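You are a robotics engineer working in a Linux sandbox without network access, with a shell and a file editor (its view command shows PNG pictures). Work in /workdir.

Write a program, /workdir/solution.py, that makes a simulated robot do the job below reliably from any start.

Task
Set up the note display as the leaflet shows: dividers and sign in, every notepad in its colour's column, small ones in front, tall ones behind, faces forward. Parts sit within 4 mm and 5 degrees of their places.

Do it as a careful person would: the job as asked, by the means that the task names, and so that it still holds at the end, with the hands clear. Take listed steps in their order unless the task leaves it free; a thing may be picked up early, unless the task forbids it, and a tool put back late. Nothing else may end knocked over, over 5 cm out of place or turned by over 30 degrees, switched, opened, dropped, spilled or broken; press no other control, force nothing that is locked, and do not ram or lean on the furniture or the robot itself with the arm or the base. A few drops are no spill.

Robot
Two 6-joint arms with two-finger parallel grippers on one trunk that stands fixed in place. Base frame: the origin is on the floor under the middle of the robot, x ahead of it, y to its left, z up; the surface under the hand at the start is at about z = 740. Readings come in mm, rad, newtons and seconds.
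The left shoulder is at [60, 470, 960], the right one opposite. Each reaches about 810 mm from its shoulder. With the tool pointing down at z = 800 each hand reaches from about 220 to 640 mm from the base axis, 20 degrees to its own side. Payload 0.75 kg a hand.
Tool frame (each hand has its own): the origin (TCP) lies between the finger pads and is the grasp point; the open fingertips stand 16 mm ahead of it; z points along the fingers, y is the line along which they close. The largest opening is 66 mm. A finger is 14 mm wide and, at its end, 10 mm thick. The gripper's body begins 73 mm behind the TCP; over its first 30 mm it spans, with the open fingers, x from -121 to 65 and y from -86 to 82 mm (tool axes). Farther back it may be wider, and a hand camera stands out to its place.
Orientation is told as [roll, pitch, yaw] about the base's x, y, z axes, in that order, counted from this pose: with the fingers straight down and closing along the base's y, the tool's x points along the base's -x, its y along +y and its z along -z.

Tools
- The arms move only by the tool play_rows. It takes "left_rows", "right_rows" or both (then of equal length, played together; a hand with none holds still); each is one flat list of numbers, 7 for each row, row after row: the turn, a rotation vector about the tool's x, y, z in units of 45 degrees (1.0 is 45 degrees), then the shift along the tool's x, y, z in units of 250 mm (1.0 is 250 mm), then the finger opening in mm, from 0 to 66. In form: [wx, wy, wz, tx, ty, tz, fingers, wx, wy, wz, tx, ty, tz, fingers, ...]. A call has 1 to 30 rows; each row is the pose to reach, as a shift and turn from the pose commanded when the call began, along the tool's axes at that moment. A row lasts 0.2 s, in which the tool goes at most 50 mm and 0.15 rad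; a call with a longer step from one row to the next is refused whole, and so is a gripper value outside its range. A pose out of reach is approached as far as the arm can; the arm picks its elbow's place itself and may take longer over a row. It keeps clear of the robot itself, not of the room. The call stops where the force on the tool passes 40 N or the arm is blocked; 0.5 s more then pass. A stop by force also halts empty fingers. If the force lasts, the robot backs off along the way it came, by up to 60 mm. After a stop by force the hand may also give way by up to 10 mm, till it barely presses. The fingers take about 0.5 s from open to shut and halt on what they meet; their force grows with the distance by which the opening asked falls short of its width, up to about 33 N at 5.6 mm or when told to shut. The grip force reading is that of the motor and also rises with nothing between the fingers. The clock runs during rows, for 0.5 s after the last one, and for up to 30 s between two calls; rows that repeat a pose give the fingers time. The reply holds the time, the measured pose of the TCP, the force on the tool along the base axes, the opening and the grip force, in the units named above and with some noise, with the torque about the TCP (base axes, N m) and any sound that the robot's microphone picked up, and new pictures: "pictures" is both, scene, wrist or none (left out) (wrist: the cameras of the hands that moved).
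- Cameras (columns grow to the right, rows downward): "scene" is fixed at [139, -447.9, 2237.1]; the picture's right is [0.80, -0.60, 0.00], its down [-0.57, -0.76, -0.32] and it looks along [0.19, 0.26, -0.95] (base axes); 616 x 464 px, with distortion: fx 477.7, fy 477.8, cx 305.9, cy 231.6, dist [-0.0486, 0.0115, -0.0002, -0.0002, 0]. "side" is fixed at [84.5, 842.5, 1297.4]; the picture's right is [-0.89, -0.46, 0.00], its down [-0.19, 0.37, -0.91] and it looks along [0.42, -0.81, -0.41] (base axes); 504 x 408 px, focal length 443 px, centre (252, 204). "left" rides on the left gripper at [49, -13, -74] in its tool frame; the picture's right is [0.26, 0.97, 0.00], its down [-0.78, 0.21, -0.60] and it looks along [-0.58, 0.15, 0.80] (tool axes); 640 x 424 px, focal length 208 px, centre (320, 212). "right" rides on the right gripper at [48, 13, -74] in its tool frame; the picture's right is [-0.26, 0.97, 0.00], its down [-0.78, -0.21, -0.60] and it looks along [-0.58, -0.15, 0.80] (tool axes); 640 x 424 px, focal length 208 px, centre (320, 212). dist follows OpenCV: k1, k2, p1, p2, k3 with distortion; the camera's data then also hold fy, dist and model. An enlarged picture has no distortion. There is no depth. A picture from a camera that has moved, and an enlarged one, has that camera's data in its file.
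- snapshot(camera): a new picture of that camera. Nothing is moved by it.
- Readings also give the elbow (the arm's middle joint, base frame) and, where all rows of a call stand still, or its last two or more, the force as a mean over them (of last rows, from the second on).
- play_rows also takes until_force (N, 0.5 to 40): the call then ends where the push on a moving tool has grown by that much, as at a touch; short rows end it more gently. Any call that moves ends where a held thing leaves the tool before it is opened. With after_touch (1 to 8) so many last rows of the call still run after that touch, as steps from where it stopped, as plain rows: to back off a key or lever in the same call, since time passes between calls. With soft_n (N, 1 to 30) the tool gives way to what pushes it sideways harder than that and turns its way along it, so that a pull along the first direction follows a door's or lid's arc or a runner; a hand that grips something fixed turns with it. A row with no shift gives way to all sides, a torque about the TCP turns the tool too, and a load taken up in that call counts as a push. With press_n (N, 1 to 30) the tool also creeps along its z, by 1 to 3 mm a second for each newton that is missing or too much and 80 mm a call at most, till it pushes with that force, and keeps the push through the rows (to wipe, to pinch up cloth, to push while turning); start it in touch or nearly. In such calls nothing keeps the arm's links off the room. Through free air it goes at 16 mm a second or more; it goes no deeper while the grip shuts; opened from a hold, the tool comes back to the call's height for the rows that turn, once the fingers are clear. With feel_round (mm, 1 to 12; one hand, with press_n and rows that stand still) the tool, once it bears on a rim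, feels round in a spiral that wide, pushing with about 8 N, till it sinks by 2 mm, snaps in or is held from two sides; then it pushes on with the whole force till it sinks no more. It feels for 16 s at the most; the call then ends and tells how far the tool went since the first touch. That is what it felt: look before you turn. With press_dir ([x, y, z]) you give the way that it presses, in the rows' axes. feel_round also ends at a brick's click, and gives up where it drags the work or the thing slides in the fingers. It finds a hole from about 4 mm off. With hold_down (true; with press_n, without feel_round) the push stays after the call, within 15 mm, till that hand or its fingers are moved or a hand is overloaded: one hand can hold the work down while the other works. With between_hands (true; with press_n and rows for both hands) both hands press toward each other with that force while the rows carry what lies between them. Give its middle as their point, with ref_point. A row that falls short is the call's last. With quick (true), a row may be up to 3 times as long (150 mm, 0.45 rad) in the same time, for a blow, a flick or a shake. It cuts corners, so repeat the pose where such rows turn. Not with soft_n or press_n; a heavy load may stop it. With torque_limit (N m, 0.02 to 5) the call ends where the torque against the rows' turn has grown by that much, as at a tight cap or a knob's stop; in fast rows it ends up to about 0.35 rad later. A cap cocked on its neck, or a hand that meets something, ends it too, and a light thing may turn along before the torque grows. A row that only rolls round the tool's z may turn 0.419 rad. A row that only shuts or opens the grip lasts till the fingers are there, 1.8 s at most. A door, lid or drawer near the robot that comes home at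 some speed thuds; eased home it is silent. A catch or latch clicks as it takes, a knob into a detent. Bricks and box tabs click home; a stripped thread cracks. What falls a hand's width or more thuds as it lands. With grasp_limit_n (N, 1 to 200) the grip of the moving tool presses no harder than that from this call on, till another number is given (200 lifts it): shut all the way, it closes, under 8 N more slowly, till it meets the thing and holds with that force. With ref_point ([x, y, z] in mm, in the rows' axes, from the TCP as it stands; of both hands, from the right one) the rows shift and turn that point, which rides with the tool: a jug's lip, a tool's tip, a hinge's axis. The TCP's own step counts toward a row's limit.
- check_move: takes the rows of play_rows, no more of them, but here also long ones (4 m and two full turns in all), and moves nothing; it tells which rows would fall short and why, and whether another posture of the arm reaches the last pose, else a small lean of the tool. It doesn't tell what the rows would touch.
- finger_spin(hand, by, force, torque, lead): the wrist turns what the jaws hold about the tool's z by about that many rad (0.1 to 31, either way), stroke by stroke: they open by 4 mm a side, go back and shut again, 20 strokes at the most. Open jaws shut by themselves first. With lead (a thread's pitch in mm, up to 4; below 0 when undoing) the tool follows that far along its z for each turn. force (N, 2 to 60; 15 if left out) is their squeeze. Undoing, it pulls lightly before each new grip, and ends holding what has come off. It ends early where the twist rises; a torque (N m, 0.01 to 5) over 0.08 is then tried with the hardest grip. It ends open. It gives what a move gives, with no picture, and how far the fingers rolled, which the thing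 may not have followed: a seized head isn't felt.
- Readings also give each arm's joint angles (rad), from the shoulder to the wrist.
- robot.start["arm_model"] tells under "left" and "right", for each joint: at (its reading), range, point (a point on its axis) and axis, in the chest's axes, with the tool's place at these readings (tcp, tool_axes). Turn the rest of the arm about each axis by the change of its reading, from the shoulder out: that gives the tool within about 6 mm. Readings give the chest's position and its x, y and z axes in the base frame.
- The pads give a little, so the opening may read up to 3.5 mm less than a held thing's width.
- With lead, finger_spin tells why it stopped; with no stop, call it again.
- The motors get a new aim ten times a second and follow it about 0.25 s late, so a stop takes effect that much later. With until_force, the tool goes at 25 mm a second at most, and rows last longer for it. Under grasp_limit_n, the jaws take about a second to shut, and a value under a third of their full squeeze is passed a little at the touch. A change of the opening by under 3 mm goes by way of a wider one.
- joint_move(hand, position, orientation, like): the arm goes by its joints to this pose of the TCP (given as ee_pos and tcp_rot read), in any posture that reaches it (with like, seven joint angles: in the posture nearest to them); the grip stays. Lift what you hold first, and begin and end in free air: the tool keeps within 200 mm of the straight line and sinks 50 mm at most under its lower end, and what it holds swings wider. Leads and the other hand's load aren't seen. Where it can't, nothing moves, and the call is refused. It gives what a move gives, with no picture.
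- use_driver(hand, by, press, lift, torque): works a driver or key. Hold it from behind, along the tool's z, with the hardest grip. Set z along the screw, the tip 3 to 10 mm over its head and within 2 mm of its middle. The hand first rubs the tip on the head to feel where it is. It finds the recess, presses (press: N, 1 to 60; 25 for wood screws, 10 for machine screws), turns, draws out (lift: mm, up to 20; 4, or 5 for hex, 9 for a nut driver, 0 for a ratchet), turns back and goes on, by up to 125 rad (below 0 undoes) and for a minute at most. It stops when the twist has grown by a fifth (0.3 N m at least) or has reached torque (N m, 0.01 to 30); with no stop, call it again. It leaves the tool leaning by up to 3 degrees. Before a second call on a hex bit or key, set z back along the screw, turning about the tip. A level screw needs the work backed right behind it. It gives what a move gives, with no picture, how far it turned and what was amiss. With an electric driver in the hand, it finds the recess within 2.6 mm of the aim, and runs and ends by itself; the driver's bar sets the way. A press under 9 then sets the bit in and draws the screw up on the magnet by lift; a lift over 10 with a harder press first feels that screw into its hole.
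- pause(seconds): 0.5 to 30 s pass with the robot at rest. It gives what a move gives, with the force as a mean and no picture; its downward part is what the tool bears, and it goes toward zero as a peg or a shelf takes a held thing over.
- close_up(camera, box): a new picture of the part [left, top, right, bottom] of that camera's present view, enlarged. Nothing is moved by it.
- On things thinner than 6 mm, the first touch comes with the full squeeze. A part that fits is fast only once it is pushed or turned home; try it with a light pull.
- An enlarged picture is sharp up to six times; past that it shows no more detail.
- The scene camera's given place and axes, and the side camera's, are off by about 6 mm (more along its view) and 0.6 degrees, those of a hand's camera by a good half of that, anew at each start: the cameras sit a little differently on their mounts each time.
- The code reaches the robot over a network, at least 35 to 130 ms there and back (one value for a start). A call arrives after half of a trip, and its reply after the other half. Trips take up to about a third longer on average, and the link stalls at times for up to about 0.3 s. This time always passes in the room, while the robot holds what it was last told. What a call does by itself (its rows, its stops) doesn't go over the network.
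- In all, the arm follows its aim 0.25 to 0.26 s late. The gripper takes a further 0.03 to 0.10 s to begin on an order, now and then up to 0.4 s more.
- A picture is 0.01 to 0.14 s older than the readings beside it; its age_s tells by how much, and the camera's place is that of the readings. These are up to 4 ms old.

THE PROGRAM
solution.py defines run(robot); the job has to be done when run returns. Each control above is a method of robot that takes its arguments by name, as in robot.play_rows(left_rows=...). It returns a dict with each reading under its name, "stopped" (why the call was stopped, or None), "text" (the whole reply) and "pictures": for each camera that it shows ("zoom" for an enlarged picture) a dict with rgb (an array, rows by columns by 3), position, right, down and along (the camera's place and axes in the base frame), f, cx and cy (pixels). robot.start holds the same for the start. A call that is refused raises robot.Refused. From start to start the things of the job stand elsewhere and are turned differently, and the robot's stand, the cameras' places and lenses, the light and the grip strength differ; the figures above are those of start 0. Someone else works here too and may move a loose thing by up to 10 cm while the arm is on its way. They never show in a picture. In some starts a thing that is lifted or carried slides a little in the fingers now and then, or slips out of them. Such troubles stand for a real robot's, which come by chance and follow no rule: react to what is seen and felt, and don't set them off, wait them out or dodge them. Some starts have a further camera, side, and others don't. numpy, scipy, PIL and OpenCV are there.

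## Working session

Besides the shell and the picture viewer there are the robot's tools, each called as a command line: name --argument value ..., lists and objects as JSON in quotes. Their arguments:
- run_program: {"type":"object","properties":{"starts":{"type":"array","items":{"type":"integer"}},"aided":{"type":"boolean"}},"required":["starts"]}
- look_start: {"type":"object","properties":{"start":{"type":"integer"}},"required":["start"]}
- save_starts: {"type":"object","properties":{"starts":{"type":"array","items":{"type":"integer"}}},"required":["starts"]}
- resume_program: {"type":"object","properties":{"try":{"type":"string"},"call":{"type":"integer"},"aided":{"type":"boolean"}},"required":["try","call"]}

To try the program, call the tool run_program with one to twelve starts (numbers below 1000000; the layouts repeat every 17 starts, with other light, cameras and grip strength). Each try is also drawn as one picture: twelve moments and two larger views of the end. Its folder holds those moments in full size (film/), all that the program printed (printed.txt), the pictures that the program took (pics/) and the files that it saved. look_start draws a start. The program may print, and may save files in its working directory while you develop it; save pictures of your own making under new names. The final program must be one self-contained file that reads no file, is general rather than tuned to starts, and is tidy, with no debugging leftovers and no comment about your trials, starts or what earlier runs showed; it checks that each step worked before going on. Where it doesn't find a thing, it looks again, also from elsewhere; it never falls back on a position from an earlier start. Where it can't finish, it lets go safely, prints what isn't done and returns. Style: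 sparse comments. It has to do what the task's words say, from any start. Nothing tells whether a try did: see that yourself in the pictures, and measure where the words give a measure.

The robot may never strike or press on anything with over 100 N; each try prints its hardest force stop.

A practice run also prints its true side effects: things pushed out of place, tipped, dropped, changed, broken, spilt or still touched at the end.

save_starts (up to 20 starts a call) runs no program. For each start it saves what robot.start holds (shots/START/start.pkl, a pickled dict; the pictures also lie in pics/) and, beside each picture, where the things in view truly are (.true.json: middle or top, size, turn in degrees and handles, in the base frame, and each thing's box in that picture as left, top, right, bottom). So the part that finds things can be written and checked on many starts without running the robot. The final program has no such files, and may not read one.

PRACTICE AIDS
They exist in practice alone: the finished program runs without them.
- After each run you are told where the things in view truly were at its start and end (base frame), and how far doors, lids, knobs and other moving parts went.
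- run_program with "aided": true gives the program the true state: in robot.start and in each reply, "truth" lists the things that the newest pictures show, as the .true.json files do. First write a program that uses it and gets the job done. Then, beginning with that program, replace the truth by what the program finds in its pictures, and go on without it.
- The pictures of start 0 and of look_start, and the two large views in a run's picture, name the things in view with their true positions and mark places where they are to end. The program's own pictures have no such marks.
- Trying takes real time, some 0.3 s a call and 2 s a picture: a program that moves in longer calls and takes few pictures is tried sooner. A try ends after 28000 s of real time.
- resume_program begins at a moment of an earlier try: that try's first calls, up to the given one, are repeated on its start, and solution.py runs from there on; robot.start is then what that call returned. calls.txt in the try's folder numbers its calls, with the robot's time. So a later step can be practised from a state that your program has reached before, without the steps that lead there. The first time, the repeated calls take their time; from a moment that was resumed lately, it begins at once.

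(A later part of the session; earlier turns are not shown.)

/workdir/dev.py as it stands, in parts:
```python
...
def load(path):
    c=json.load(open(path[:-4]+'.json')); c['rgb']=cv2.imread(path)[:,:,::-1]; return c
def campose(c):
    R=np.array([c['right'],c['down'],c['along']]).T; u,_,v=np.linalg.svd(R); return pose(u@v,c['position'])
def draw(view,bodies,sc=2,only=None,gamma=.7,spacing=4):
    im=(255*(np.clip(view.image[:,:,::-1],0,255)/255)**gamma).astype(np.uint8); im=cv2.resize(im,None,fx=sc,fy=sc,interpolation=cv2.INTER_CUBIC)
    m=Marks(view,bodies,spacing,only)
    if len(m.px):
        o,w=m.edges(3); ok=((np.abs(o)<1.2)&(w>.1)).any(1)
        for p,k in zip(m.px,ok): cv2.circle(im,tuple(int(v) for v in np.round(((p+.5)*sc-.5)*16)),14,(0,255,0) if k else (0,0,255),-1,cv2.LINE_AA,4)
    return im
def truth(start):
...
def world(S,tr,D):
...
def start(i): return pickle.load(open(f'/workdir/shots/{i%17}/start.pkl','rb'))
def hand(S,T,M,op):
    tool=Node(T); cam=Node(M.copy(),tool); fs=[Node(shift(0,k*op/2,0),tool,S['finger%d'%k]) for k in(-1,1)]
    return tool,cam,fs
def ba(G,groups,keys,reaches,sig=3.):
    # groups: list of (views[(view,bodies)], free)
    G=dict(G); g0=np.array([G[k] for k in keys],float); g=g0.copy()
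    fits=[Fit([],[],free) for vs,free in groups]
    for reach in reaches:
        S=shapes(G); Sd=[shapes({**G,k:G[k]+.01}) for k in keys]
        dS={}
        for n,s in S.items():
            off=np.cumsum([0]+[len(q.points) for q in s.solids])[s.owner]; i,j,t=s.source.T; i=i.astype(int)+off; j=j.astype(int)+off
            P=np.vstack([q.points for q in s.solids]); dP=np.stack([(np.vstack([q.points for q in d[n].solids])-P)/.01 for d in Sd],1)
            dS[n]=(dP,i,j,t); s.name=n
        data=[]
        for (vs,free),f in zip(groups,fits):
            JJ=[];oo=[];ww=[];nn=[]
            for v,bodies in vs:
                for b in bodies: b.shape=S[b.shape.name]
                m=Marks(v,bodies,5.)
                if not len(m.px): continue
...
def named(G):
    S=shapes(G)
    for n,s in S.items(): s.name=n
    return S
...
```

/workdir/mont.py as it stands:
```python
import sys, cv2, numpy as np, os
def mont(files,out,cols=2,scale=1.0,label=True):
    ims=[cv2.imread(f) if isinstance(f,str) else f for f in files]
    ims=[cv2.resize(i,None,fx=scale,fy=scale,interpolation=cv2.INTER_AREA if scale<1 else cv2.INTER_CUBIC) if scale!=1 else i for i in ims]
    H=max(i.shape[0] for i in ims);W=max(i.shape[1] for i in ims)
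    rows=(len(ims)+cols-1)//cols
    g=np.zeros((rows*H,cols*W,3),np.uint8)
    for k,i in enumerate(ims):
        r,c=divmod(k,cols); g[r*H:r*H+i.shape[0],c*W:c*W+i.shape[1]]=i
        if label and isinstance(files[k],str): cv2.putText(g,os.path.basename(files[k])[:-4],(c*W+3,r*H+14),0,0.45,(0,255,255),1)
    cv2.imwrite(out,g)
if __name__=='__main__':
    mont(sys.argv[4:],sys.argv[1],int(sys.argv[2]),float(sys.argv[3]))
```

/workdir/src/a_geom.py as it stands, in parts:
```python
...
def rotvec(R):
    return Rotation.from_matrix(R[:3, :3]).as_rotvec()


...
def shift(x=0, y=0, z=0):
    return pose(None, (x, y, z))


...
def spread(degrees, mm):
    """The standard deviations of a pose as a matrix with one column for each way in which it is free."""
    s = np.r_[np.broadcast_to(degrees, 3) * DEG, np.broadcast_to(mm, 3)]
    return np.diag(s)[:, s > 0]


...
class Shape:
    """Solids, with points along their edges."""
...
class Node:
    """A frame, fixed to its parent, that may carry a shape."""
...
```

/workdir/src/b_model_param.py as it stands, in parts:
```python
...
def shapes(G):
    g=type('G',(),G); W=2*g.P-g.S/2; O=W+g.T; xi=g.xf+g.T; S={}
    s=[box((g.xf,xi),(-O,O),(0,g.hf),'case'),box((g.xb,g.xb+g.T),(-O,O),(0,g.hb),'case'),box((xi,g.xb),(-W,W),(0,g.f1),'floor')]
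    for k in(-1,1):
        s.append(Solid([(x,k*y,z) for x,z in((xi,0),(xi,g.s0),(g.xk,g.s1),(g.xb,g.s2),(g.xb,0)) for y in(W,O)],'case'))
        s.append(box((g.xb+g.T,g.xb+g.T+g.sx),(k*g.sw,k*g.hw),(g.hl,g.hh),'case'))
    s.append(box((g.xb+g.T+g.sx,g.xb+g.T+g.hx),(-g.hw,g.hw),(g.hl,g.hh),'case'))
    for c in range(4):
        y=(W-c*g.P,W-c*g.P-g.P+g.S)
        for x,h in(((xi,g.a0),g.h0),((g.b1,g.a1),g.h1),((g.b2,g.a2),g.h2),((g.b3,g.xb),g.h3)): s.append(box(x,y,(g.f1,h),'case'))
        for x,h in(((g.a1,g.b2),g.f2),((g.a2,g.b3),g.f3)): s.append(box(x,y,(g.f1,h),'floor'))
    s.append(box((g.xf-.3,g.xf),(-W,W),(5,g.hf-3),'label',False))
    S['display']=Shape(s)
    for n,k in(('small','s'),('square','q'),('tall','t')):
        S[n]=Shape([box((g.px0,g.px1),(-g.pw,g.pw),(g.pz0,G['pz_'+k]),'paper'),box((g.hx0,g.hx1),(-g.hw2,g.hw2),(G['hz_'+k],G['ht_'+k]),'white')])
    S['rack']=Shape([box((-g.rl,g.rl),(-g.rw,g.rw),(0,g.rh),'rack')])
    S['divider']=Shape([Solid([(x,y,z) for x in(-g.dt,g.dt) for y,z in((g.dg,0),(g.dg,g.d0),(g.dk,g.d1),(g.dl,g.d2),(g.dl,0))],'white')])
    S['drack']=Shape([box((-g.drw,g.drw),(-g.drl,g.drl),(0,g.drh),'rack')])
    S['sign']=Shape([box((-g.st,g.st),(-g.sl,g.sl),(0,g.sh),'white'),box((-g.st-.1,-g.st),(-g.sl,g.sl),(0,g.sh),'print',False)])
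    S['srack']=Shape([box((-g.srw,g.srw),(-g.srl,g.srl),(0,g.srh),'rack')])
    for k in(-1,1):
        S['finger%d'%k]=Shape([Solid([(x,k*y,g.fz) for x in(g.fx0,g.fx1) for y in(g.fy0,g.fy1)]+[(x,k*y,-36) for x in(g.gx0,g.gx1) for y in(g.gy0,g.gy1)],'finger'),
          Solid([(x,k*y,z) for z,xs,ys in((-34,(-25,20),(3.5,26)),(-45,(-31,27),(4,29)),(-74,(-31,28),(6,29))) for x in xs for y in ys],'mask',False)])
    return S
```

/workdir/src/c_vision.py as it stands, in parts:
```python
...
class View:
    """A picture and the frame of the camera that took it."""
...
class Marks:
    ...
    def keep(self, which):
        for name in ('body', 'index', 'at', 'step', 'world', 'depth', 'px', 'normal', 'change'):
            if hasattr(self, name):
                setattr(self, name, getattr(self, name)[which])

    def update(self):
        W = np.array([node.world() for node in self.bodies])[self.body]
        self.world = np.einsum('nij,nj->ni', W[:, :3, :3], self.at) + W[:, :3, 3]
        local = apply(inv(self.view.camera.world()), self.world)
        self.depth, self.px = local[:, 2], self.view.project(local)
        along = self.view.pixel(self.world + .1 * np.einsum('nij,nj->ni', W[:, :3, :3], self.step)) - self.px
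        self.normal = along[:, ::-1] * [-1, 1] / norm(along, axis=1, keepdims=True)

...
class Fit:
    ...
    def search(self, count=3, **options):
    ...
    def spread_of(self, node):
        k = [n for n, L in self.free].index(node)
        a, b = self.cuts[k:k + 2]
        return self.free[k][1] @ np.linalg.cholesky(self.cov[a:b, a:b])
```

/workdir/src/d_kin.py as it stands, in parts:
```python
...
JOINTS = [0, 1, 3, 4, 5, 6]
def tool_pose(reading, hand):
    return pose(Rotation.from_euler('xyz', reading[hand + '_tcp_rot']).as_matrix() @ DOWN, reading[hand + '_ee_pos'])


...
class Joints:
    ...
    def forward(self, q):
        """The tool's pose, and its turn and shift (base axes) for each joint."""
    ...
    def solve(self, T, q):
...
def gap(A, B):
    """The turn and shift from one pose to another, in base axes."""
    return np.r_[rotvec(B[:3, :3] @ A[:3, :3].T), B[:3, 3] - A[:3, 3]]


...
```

```bash
cd /workdir; python3 - <<'E'
import re,pickle
s=open('src/b_model_param.py').read()
s=s.replace("box((g.px0,g.px1),(-g.pw,g.pw),(g.pz0,G['pz_'+k]),'paper'),box((g.hx0,g.hx1),(-g.hw2,g.hw2),(G['hz_'+k],G['ht_'+k]),'white')","box((G['px0'+k],G['px1'+k]),(-g.pw,g.pw),(g.pz0,G['pz_'+k]),'paper'),box((G['hx'+k]-.2,G['hx'+k]+.2),(-G['hw'+k],G['hw'+k]),(G['hz_'+k],G['ht_'+k]),'white')")
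s=s.replace("S['rack']=Shape([box((-g.rl,g.rl),(-g.rw,g.rw),(0,g.rh),'rack')])","S['rack']=Shape([box((-g.rl,g.rl2),(-g.rw,g.rw),(0,g.rh),'rack')]+[box((x+g.rs0,x+g.rs1),(-g.rsy,g.rsy),(g.rh-1,g.rh+.05),'hole') for x in range(-100,101,40)])")
s=s.replace("box((-g.srw,g.srw),","box((-g.srw,g.srw2),").replace("box((-g.drw,g.drw),(-g.drl,g.drl)","box((-g.drw,g.drw),(-g.drl,g.drl2)")
open('src/b_model_param.py','w').write(s)
G=pickle.load(open('G.pkl','rb'))
for k in 'sqt': G.update({'px0'+k:-5,'px1'+k:4,'hx'+k:1.5 if k!='t' else 4.3,'hw'+k:39.4})
G.update(ht_t=132,hz_t=104,rl2=119,rl=119,rs0=-6.5,rs1=6.5,rsy=41.5,srw2=24,srw=24,srh=22,drl2=77,fx0=-5,fx1=5,gx0=-23,gx1=16)
for k in ('px0','px1','hx0','hx1','hw2','rsx'): G.pop(k)
pickle.dump(G,open('G.pkl','wb'))
d=open('dev.py').read()
d=d.replace("    for reach in reaches:\n        S=shapes(G); Sd=[shapes({**G,k:G[k]+.01}) for k in keys]\n","    Sd=[lite({**G,k:G[k]+1}) for k in keys]; S00=lite(G)\n    for reach in reaches:\n        S=shapes(G)\n")
d=d.replace("dP=np.stack([(np.vstack([q.points for q in d[n].solids])-P)/.01 for d in Sd],1)","dP=np.stack([d[n]-S00[n] for d in Sd],1)")
d+='''
def lite(G):
    ns=dict(np=np,itertools=itertools,Solid=lambda p,*a:np.array(p,float),box=lambda x,y,z,*a:np.array(list(itertools.product(x,y,z)),float),Shape=lambda s:np.vstack(s))
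    exec(open('/workdir/src/b_model_param.py').read(),ns); return ns['shapes'](G)
G=pickle.load(open('/workdir/G.pkl','rb'))
def runpics(run):
    """pairs each logged call that returned wrist pictures with its files"""
    L=pickle.load(open(run+'/log.pkl','rb')); files=sorted(glob.glob(run+'/pics/*.png')); files=[f for f in files if not os.path.basename(f).startswith('000')]
    out=[]
    for e in L:
        if e['name'] in('snapshot','close_up') or e['args'].get('pictures')=='wrist': out.append((e,files.pop(0)))
    return out
'''
open('dev.py','w').write(d)
E
cat > /tmp/t4.py <<'E'
exec(open('/workdir/dev.py').read())
S=named(G); groups=[]; keep={}; rec={}
for st,dx in ((3,524.6),(4,474.4),(14,524.5)):
    tr=truth(st); B=world(S,tr,shift(dx,-90,740)); bodies=list(B.values()); P=f'runs/004_start{st}/pics/'; s=start(st)
    free=[]; vs=[]
    for rng_ in (range(5,10),range(10,15)):
        cs=[load(P+'%03d_zoom.png'%n) for n in rng_]; cam=Node(campose(cs[0])); V=[View(c,cam) for c in cs]
        f=Fit(V[:3],bodies,[(cam,spread(.5,4))]).search(1)
        free.append((cam,spread(.5,4))); vs+=[(v,bodies) for v in V]
    free+=[(B['D'],spread((0,0,.01),(1,1,0)))]+[(B[k],spread((0,0,.3),(.3,.3,0))) for k in 'LRVS']
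    pics=runpics(f'runs/006_start{st}')
    for h in('right','left'):
        mine=[(e,p) for e,p in pics if p.endswith(h+'.png')]
        M=inv(tool_pose(mine[0][0]['rep'],h))@campose(load(mine[0][1]))
        tool,cam,fs=hand(S,np.eye(4),M,66)
        f=Fit([View(load(p),cam) for e,p in mine[:8:2]],fs,[(cam,spread(.3,2))]).search(); M1=cam.T.copy()
        print(st,h,'nominal',np.round(M[:3,3],2),np.round(np.degrees(rotvec(M)),2),'fit',round(f.score,2),np.round(M1[:3,3]-M[:3,3],1),np.round(np.degrees(gap(M,M1)[:3]),2),flush=True)
        rec[st,h]=[]; corr=np.eye(4)
        for k,(e,p) in enumerate(mine):
            c=load(p); T0=tool_pose(e['rep'],h); tool,cam,fs=hand(S,T0.copy(),M1,66); v=View(c,cam)
            f=Fit([v],bodies+fs,[(tool,spread(2.5,6))],only=bodies).search(2)
            rec[st,h].append(dict(e=e,p=p,T0=T0,T=tool.T.copy(),score=f.score,M=M,M1=M1,L=f.spread_of(tool))); v._gaps=None
            if k<16 and k%2==0: free+=[(tool,spread(2,5))]; vs+=[(v,bodies+fs)]; 
    groups.append((vs,free)); keep[st]=B
pickle.dump(rec,open('rec006.pkl','wb'))
keys=[k for k in G if k not in('xb','fz','pz0') and k[0] not in 'g' and k[:2] not in('fx','fy')]
G=ba(G,groups,keys,(6,5,4,3))
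pickle.dump(G,open('G.pkl','wb'))
for st,B in keep.items(): print(st,np.round(B['D'].T[:3,3],1))
vs=groups[0][0]; w=groups[2][0]
mont([draw(v,b,1.4) for v,b in (vs[2],vs[6],w[7],vs[12],w[20],w[23])],'v/a.png',2)
E
time python3 /tmp/t4.py
```

```text
3 right nominal [ 49.4   13.27 -73.02] [-25.74 -33.29 100.9 ] fit 0.84 [-1.2 -1.   2.2] [-0.01 -0.62  0.31]
3 left nominal [ 48.67 -13.12 -74.53] [-31.07 -23.89  72.51] fit 0.84 [-4.4 -1.7 -1.2] [-0.1  -0.45 -0.13]
4 right nominal [ 48.57  13.11 -73.26] [-25.66 -33.16 100.82] fit 0.84 [-1.   0.9  2.1] [-0.01 -0.69  0.22]
4 left nominal [ 48.78 -12.76 -74.46] [-31.05 -23.91  72.39] fit 0.83 [ 0.1 -1.1 -0.1] [ 0.03 -0.83 -0.  ]
14 right nominal [ 48.58  13.03 -73.32] [-25.73 -33.23 100.74] fit 0.83 [-2.5 -4.8  6.1] [ 0.2  -0.88  0.12]
14 left nominal [ 48.74 -12.7  -74.55] [-31.19 -23.8   72.4 ] fit 0.84 [-0.1 -3.1  2.2] [-0.19 -0.65  0.13]
reach 6 [0.789 0.741 0.778]
reach 5 [0.788 0.741 0.777]
reach 4 [0.788 0.741 0.777]
reach 3 [0.788 0.741 0.777]
P=88.1 S=6.0 T=6.3 xf=-76.0 a0=-56.8 b1=-43.7 a1=-16.8 b2=-3.7 a2=23.2 b3=36.3 hf=31.7 h0=29.3 h1=49.1 h2=69.0 h3=93.6 f1=10.4 f2=29.8 f3=49.9 hb=172.1 s0=39.5 s1=91.4 s2=107.0 xk=20.4 hw=106.8 sw=101.0 hx=10.7 sx=5.7 hh=172.1 hl=144.2 pw=38.0 pz_s=51.8 pz_q=76.6 pz_t=101.5 hz_s=52.1 hz_q=77.7 hz_t=104.0 ht_s=75.7 ht_q=100.8 ht_t=132.4 rl=117.9 rw=47.9 rh=23.3 rsy=41.7 dt=2.4 dl=67.6 d0=45.1 d1=104.1 d2=116.7 dk=11.1 dg=-68.2 drl=76.0 drw=42.9 drh=21.0 st=2.0 sl=99.6 sh=84.2 srl=109.9 srw=24.9 srh=19.3 px0s=-4.7 px1s=4.5 hxs=2.3 hws=39.9 px0q=-4.7 px1q=4.4 hxq=2.2 hwq=39.7 px0t=-4.6 px1t=4.3 hxt=4.9 hwt=39.7 rl2=121.9 rs0=-7.1 rs1=8.5 srw2=25.0 drl2=79.0
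3 [525.3 -89.8 740. ]
4 [475.2 -89.9 740. ]
14 [525.2 -89.8 740. ]
real	3m18.026s
user	5m50.229s
sys	0m11.903s
```

```bash
cd /workdir; cat > /tmp/t5.py <<'E'
exec(open('/workdir/dev.py').read())
rec=pickle.load(open('rec006.pkl','rb'))
for (st,h),R in rec.items():
    if (st,h) not in((14,'right'),(4,'left')): continue
    K=Joints(start(st),h); print(st,h)
    for r in R:
        q=np.array(r['e']['rep'][h+'_joint angles'])[JOINTS]; g=gap(r['T0'],r['T']); q0=K.solve(r['T0'],q); J=K.forward(q0)[1]
        print(r['e']['tag'],round(r['score'],2),'q',np.round(q,2),'rot',np.round(np.degrees(g[:3]),2),'pos',np.round(g[3:],1),'dq',np.round(np.linalg.solve(J,g)*1e3).astype(int))
E
python3 /tmp/t5.py | sed 's/  */ /g'
```

```text
4 left
far 0.76 q [ 0.74 0.4 1.28 -0.02 1.28 0.1 ] rot [-0.34 -1.59 -4.44] pos [-6.8 -1.9 0.4] dq [ 13 -32 52 -4 -45 -64]
far 0.79 q [ 0.9 0.42 1.23 -0.37 1.22 0.96] rot [ 0.8 -0.73 -4.47] pos [-8.9 -5.5 -0.1] dq [ 20 -22 39 -6 -33 -50]
far 0.78 q [ 0.76 0.42 1.29 0.36 1.16 -0.96] rot [-0.5 -2.71 -3.48] pos [-2.2 -1. 0.1] dq [ 8 -15 26 -6 -30 -69]
far 0.0 q [ 0.62 0.49 1.19 -0.51 0.93 0.83] rot [0. 0. 0.] pos [0. 0. 0.] dq [0 0 0 0 0 0]
far 0.76 q [ 0.86 0.18 1.58 -0.08 1.01 0.18] rot [ 0.23 -1.67 -4.14] pos [-6.3 -3. 1.8] dq [ 15 -19 25 -4 -26 -58]
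far 0.76 q [ 0.31 0.03 1.9 0.71 1.13 -1.6 ] rot [ 0.27 -4.08 -2.71] pos [-1.4 2. -1.2] dq [ 3 -21 26 -7 -34 -79]
far 0.77 q [ 0.69 -0.04 2.06 0.22 0.52 -0.33] rot [ 1.04 -2.99 -3.35] pos [-4.6 -1. 1.8] dq [ 15 -19 24 -16 -29 -53]
far 0.75 q [ 0.37 0.19 1.56 0.39 1.25 -1.24] rot [ 0.04 -3.11 -3.57] pos [-1.9 1.1 -0.1] dq [ 4 -23 32 -7 -35 -77]
far 0.77 q [ 0.84 0.22 1.52 -0.15 0.83 0.26] rot [ 0.92 -2.08 -3.78] pos [-7.2 -2.7 1.2] dq [ 15 -20 32 -10 -30 -53]
far 0.77 q [ 0.56 0.33 1.4 0.35 1.23 -1.13] rot [-0.25 -3.11 -3.57] pos [-2.3 0.2 -0.1] dq [ 8 -24 37 -10 -40 -72]
far 0.8 q [ 1.01 0.23 1.43 -0.31 1.34 1.12] rot [ 0.22 -0.42 -4.44] pos [-9.3 -6.3 0.7] dq [ 25 -15 21 -2 -22 -49]
far 0.76 q [ 0.3 0.13 1.91 0.87 1.09 -1.75] rot [ 0.3 -4.27 -2.35] pos [-0.9 2.6 -3.1] dq [ 1 -16 27 -1 -34 -88]
far 0.74 q [ 0.52 0.18 1.56 0.25 1.27 -1.07] rot [-0.24 -2.55 -3.87] pos [-2.4 -0.1 0.6] dq [ 7 -22 29 -8 -32 -70]
far 0.78 q [ 0.82 0.38 1.33 0.32 1.1 -0.77] rot [-0.32 -2.69 -3.6 ] pos [-3.2 -1.5 0.6] dq [ 10 -14 23 -7 -27 -67]
far 0.76 q [ 0.34 0.74 0.77 0.58 1.48 -1.29] rot [-0.13 -3.55 -2.99] pos [-2.4 1.6 -1.7] dq [ 1 -42 81 -6 -53 -98]
far 0.78 q [ 0.84 0.63 0.81 0.26 1.38 -0.66] rot [-0.64 -2.7 -3.71] pos [-4.3 -0.9 0.2] dq [ 9 -36 66 -6 -53 -76]
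base 0.76 q [ 0.61 0.7 0.94 0.53 1.19 -1.08] rot [-0.21 -3.52 -3.02] pos [-2.4 0.2 -0.8] dq [ 6 -28 53 -4 -45 -84]
14 right
far 0.8 q [ 0.83 0.75 0.73 -0.03 1.35 0.09] rot [ 2.7 4.33 -3.35] pos [-4.4 -6.1 0.4] dq [-26 -24 38 75 4 41]
far 0.78 q [ 0.29 0.3 1.53 0.27 0.82 -0.5 ] rot [ 4.45 2.86 -4.23] pos [-1.3 -6. 1.8] dq [-31 -6 6 74 20 34]
far 0.76 q [ 0.29 0.3 1.33 0.1 1.49 -1.27] rot [ 3.29 1.66 -3.84] pos [-2.2 -3.3 1.3] dq [-33 -8 11 63 5 30]
far 0.75 q [ 0.12 0.19 1.63 0.22 1.36 -1.57] rot [ 2.91 1.25 -4.24] pos [ 0.7 -2.1 2.9] dq [-32 1 -3 55 11 32]
far 0.81 q [ 1.1 0.63 0.92 -0.45 1.44 1.22] rot [ 3.05 4.01 -3.59] pos [-5.6 -5.2 -5.2] dq [-21 -22 33 79 -4 51]
far 0.78 q [ 0.42 0.69 0.71 0.32 1.61 -1.12] rot [ 2.88 2.59 -2.92] pos [-2.2 -6.9 4.5] dq [-31 -26 43 61 -6 30]
far 0.8 q [ 0.7 0.18 1.52 0.16 1.35 -0.93] rot [ 2.22 3.55 -4.07] pos [-1.8 -3.6 4.1] dq [-34 -6 1 67 23 32]
far 0.78 q [ 0.38 0.3 1.51 0.28 0.76 -0.47] rot [ 4.48 3.26 -3.96] pos [-1.1 -6.8 0.8] dq [-31 -7 11 79 16 28]
far 0.8 q [ 0.92 0.37 1.22 -0.03 1.35 0.14] rot [ 2.46 4.28 -3.74] pos [-5.6 -5.7 0.6] dq [-28 -21 27 79 6 36]
far 0.79 q [ 0.79 0.1 1.66 0.02 1.21 -0.09] rot [ 2.42 3.59 -4.34] pos [-5.9 -3.4 0.5] dq [-26 -14 16 69 11 37]
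far 0.79 q [ 0.72 0.1 1.66 -0.01 1.03 0.03] rot [ 3.22 3.87 -4.2 ] pos [-5.3 -4.2 -0.1] dq [-29 -14 14 77 13 32]
far 0.79 q [ 0.3 0.35 1.38 0.22 0.94 -0.45] rot [ 4.49 2.89 -3.82] pos [-2.2 -5.7 1.6] dq [-32 -6 7 76 19 31]
far 0.79 q [ 0.88 0.53 1.11 -0.1 1.44 0.8 ] rot [ 2.63 3.84 -4.08] pos [-6.5 -2.8 0.5] dq [-23 -15 18 78 8 42]
far 0.77 q [0.36 0.22 1.5 0. 1.45 0.38] rot [ 3.65 2.51 -4.27] pos [-5. 0.9 1.6] dq [-31 -3 -1 77 23 32]
far 0.79 q [ 0.36 0.13 1.73 0.3 1.22 -1.34] rot [ 2.93 2.47 -4.42] pos [ 0.1 -2.8 3.9] dq [-35 -3 2 62 17 30]
far 0.79 q [ 0.5 0.33 1.47 0.27 0.77 -0.46] rot [ 3.96 3.74 -4.03] pos [-1.2 -6.8 1.8] dq [-29 -11 14 74 15 35]
base 0.8 q [ 0.46 0.5 1.29 0.59 1.14 -1.31] rot [ 3. 3.39 -3.84] pos [ 2.1 -6.6 5.8] dq [-32 -10 18 66 9 30]
small 0.8 q [ 0.45 0.53 1.25 0.59 1.16 -1.31] rot [ 2.9 3.51 -3.64] pos [ 2.1 -6.1 6.2] dq [-31 -7 11 64 15 33]
small 0.8 q [ 0.45 0.53 1.26 0.59 1.16 -1.31] rot [ 2.92 3.52 -3.7 ] pos [ 2.3 -6.3 6.2] dq [-32 -7 11 65 15 33]
small 0.8 q [ 0.46 0.52 1.32 0.6 1.13 -1.31] rot [ 2.89 3.38 -3.92] pos [ 2.2 -6. 6.3] dq [-31 -9 14 65 11 31]
small 0.8 q [ 0.47 0.52 1.27 0.59 1.14 -1.3 ] rot [ 2.91 3.45 -3.75] pos [ 1.8 -6.2 6. ] dq [-31 -10 16 65 10 31]
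small 0.81 q [ 0.47 0.52 1.27 0.59 1.14 -1.3 ] rot [ 2.98 3.43 -3.79] pos [ 1.8 -6.2 6. ] dq [-31 -10 18 67 9 31]
small 0.8 q [ 0.44 0.52 1.3 0.6 1.14 -1.32] rot [ 2.98 3.38 -3.81] pos [ 2.4 -6.1 5.9] dq [-32 -7 13 66 12 30]
small 0.8 q [ 0.46 0.52 1.27 0.59 1.16 -1.3 ] rot [ 2.97 3.44 -3.78] pos [ 1.8 -6.6 6.2] dq [-32 -11 17 67 11 30]
small 0.8 q [ 0.46 0.52 1.27 0.59 1.16 -1.3 ] rot [ 2.94 3.39 -3.85] pos [ 1.8 -6.5 6.1] dq [-31 -11 18 66 9 31]
small 0.8 q [ 0.46 0.52 1.29 0.6 1.13 -1.32] rot [ 3.04 3.48 -3.86] pos [ 2.1 -6.5 6.1] dq [-32 -10 16 68 11 30]
rot 0.8 q [ 0.45 0.52 1.3 0.64 1.13 -1.34] rot [ 2.95 3.35 -3.67] pos [ 2.7 -6. 7.2] dq [-31 -8 11 64 14 31]
rot 0.8 q [ 0.46 0.52 1.26 0.56 1.16 -1.28] rot [ 2.97 3.41 -3.74] pos [ 1.4 -6.3 5.8] dq [-32 -10 17 67 11 29]
rot 0.8 q [ 0.45 0.52 1.26 0.6 1.18 -1.29] rot [ 2.95 3.42 -3.74] pos [ 1.8 -6.1 6.3] dq [-31 -10 17 66 10 31]
rot 0.8 q [ 0.46 0.52 1.31 0.59 1.1 -1.32] rot [ 3.07 3.39 -3.95] pos [ 2.6 -6.2 6.6] dq [-32 -9 13 67 12 31]
rot 0.8 q [ 0.45 0.52 1.27 0.6 1.17 -1.34] rot [ 2.87 3.39 -3.81] pos [ 2.1 -6.1 6.1] dq [-31 -9 15 64 10 32]
rot 0.8 q [ 0.45 0.52 1.29 0.6 1.13 -1.28] rot [ 3.08 3.44 -3.85] pos [ 2.1 -6.2 6. ] dq [-32 -9 16 68 10 30]
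```

View /workdir/v/a.png

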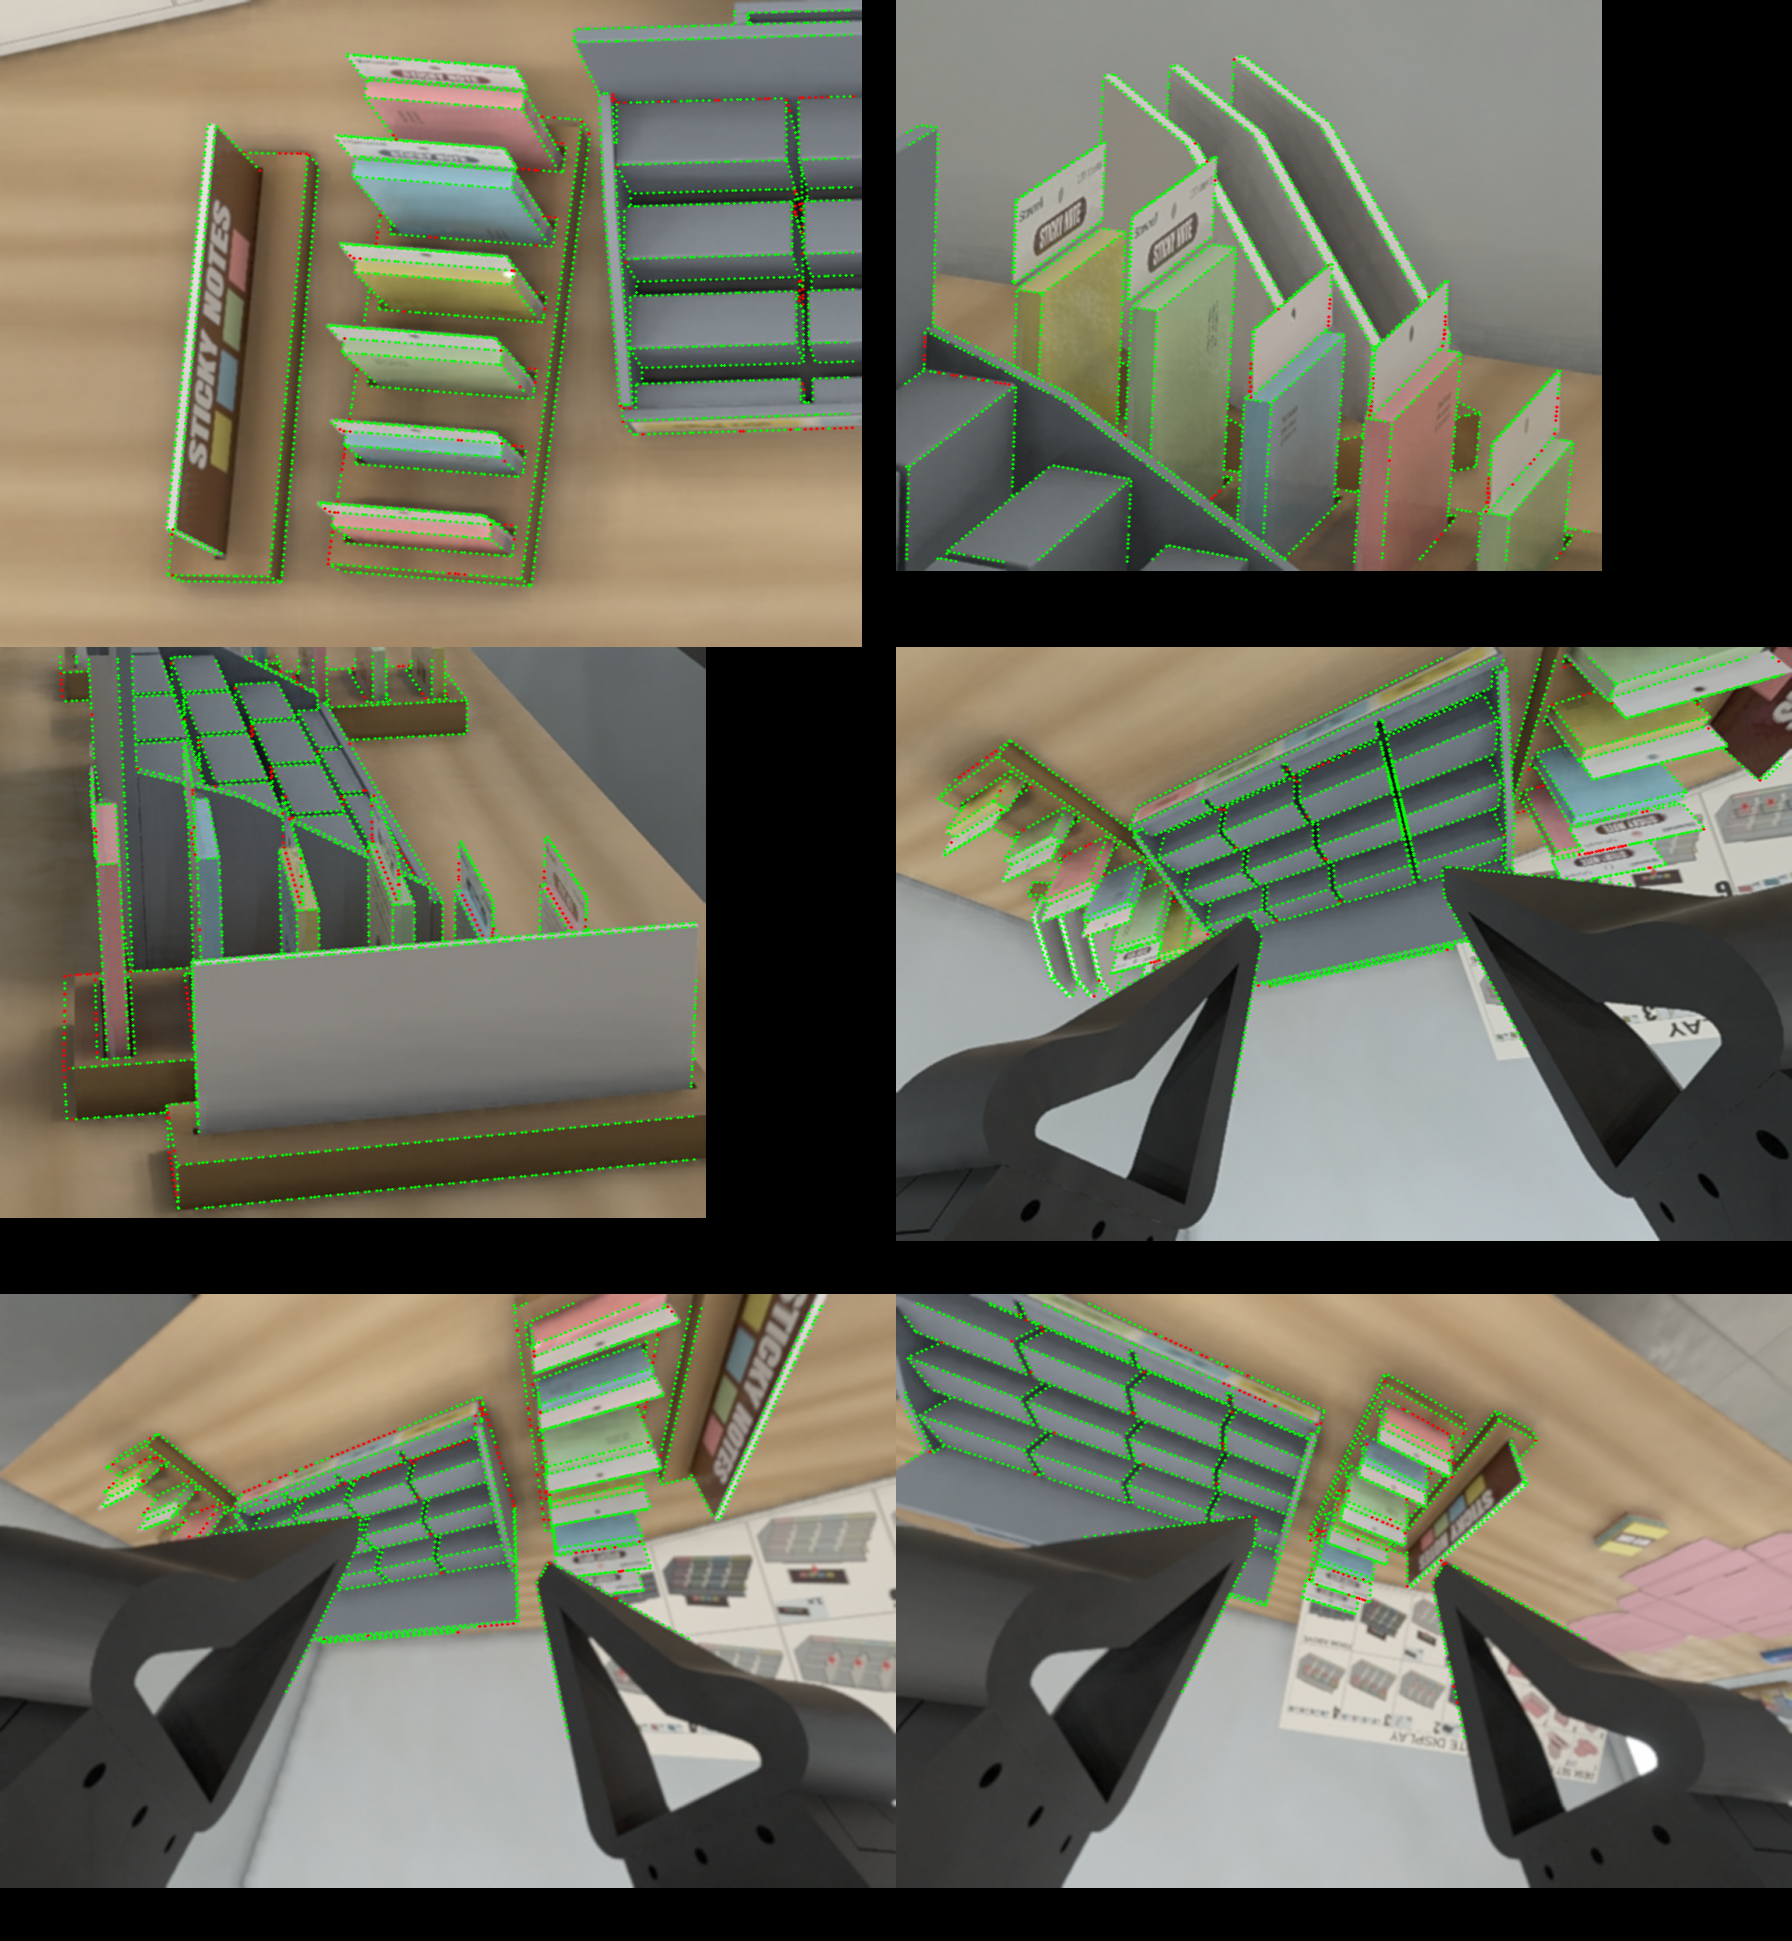

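```bash
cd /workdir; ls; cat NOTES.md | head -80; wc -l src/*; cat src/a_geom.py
```

```text
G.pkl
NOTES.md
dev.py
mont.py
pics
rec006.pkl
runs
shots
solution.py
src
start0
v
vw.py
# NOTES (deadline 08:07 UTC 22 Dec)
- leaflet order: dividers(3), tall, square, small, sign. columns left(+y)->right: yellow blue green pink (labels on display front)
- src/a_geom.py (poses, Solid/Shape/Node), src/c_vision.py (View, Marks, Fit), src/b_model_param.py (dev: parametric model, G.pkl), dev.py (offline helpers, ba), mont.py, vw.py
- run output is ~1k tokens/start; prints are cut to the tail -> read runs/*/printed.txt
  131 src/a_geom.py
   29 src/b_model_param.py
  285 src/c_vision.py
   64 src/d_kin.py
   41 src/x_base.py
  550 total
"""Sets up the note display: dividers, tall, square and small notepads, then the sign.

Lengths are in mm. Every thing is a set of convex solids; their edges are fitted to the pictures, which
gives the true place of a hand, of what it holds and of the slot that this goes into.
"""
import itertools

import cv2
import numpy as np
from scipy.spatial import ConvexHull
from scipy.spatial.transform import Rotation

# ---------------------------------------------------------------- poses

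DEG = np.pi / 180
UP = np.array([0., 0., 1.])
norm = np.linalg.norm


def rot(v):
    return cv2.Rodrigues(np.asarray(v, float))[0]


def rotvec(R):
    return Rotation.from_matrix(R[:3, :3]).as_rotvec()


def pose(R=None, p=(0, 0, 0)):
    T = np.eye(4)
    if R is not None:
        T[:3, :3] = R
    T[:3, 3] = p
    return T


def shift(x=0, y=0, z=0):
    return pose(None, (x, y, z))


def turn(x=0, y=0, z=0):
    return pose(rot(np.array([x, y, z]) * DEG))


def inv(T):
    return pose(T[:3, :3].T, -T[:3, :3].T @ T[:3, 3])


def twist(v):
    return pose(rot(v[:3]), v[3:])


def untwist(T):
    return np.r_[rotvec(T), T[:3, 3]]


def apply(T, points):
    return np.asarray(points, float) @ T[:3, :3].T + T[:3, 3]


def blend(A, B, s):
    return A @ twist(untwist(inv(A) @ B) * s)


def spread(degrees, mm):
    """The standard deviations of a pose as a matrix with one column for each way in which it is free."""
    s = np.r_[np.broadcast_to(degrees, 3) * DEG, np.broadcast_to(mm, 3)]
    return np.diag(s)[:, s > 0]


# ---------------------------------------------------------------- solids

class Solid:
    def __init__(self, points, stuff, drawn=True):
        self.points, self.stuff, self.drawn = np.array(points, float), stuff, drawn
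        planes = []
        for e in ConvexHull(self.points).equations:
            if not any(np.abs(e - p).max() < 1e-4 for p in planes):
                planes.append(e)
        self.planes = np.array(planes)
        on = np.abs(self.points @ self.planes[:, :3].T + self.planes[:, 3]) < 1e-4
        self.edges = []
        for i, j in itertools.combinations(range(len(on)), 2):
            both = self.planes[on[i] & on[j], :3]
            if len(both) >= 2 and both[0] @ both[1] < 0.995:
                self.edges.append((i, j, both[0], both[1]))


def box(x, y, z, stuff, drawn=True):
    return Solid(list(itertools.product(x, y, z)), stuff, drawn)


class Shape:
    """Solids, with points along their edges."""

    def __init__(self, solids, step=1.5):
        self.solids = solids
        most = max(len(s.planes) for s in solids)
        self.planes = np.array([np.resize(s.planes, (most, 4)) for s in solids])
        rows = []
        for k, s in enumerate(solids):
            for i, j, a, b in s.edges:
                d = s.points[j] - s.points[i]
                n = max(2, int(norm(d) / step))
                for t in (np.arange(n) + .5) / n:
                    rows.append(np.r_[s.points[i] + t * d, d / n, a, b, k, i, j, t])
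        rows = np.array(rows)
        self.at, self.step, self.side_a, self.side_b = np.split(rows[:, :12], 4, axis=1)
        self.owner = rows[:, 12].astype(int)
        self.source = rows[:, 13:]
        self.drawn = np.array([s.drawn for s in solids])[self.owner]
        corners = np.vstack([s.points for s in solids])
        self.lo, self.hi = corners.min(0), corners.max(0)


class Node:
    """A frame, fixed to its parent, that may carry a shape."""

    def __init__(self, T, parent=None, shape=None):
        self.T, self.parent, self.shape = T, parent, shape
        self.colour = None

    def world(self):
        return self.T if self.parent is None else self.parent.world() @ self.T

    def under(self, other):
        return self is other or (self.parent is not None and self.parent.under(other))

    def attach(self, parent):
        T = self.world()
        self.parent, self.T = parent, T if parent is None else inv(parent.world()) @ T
```

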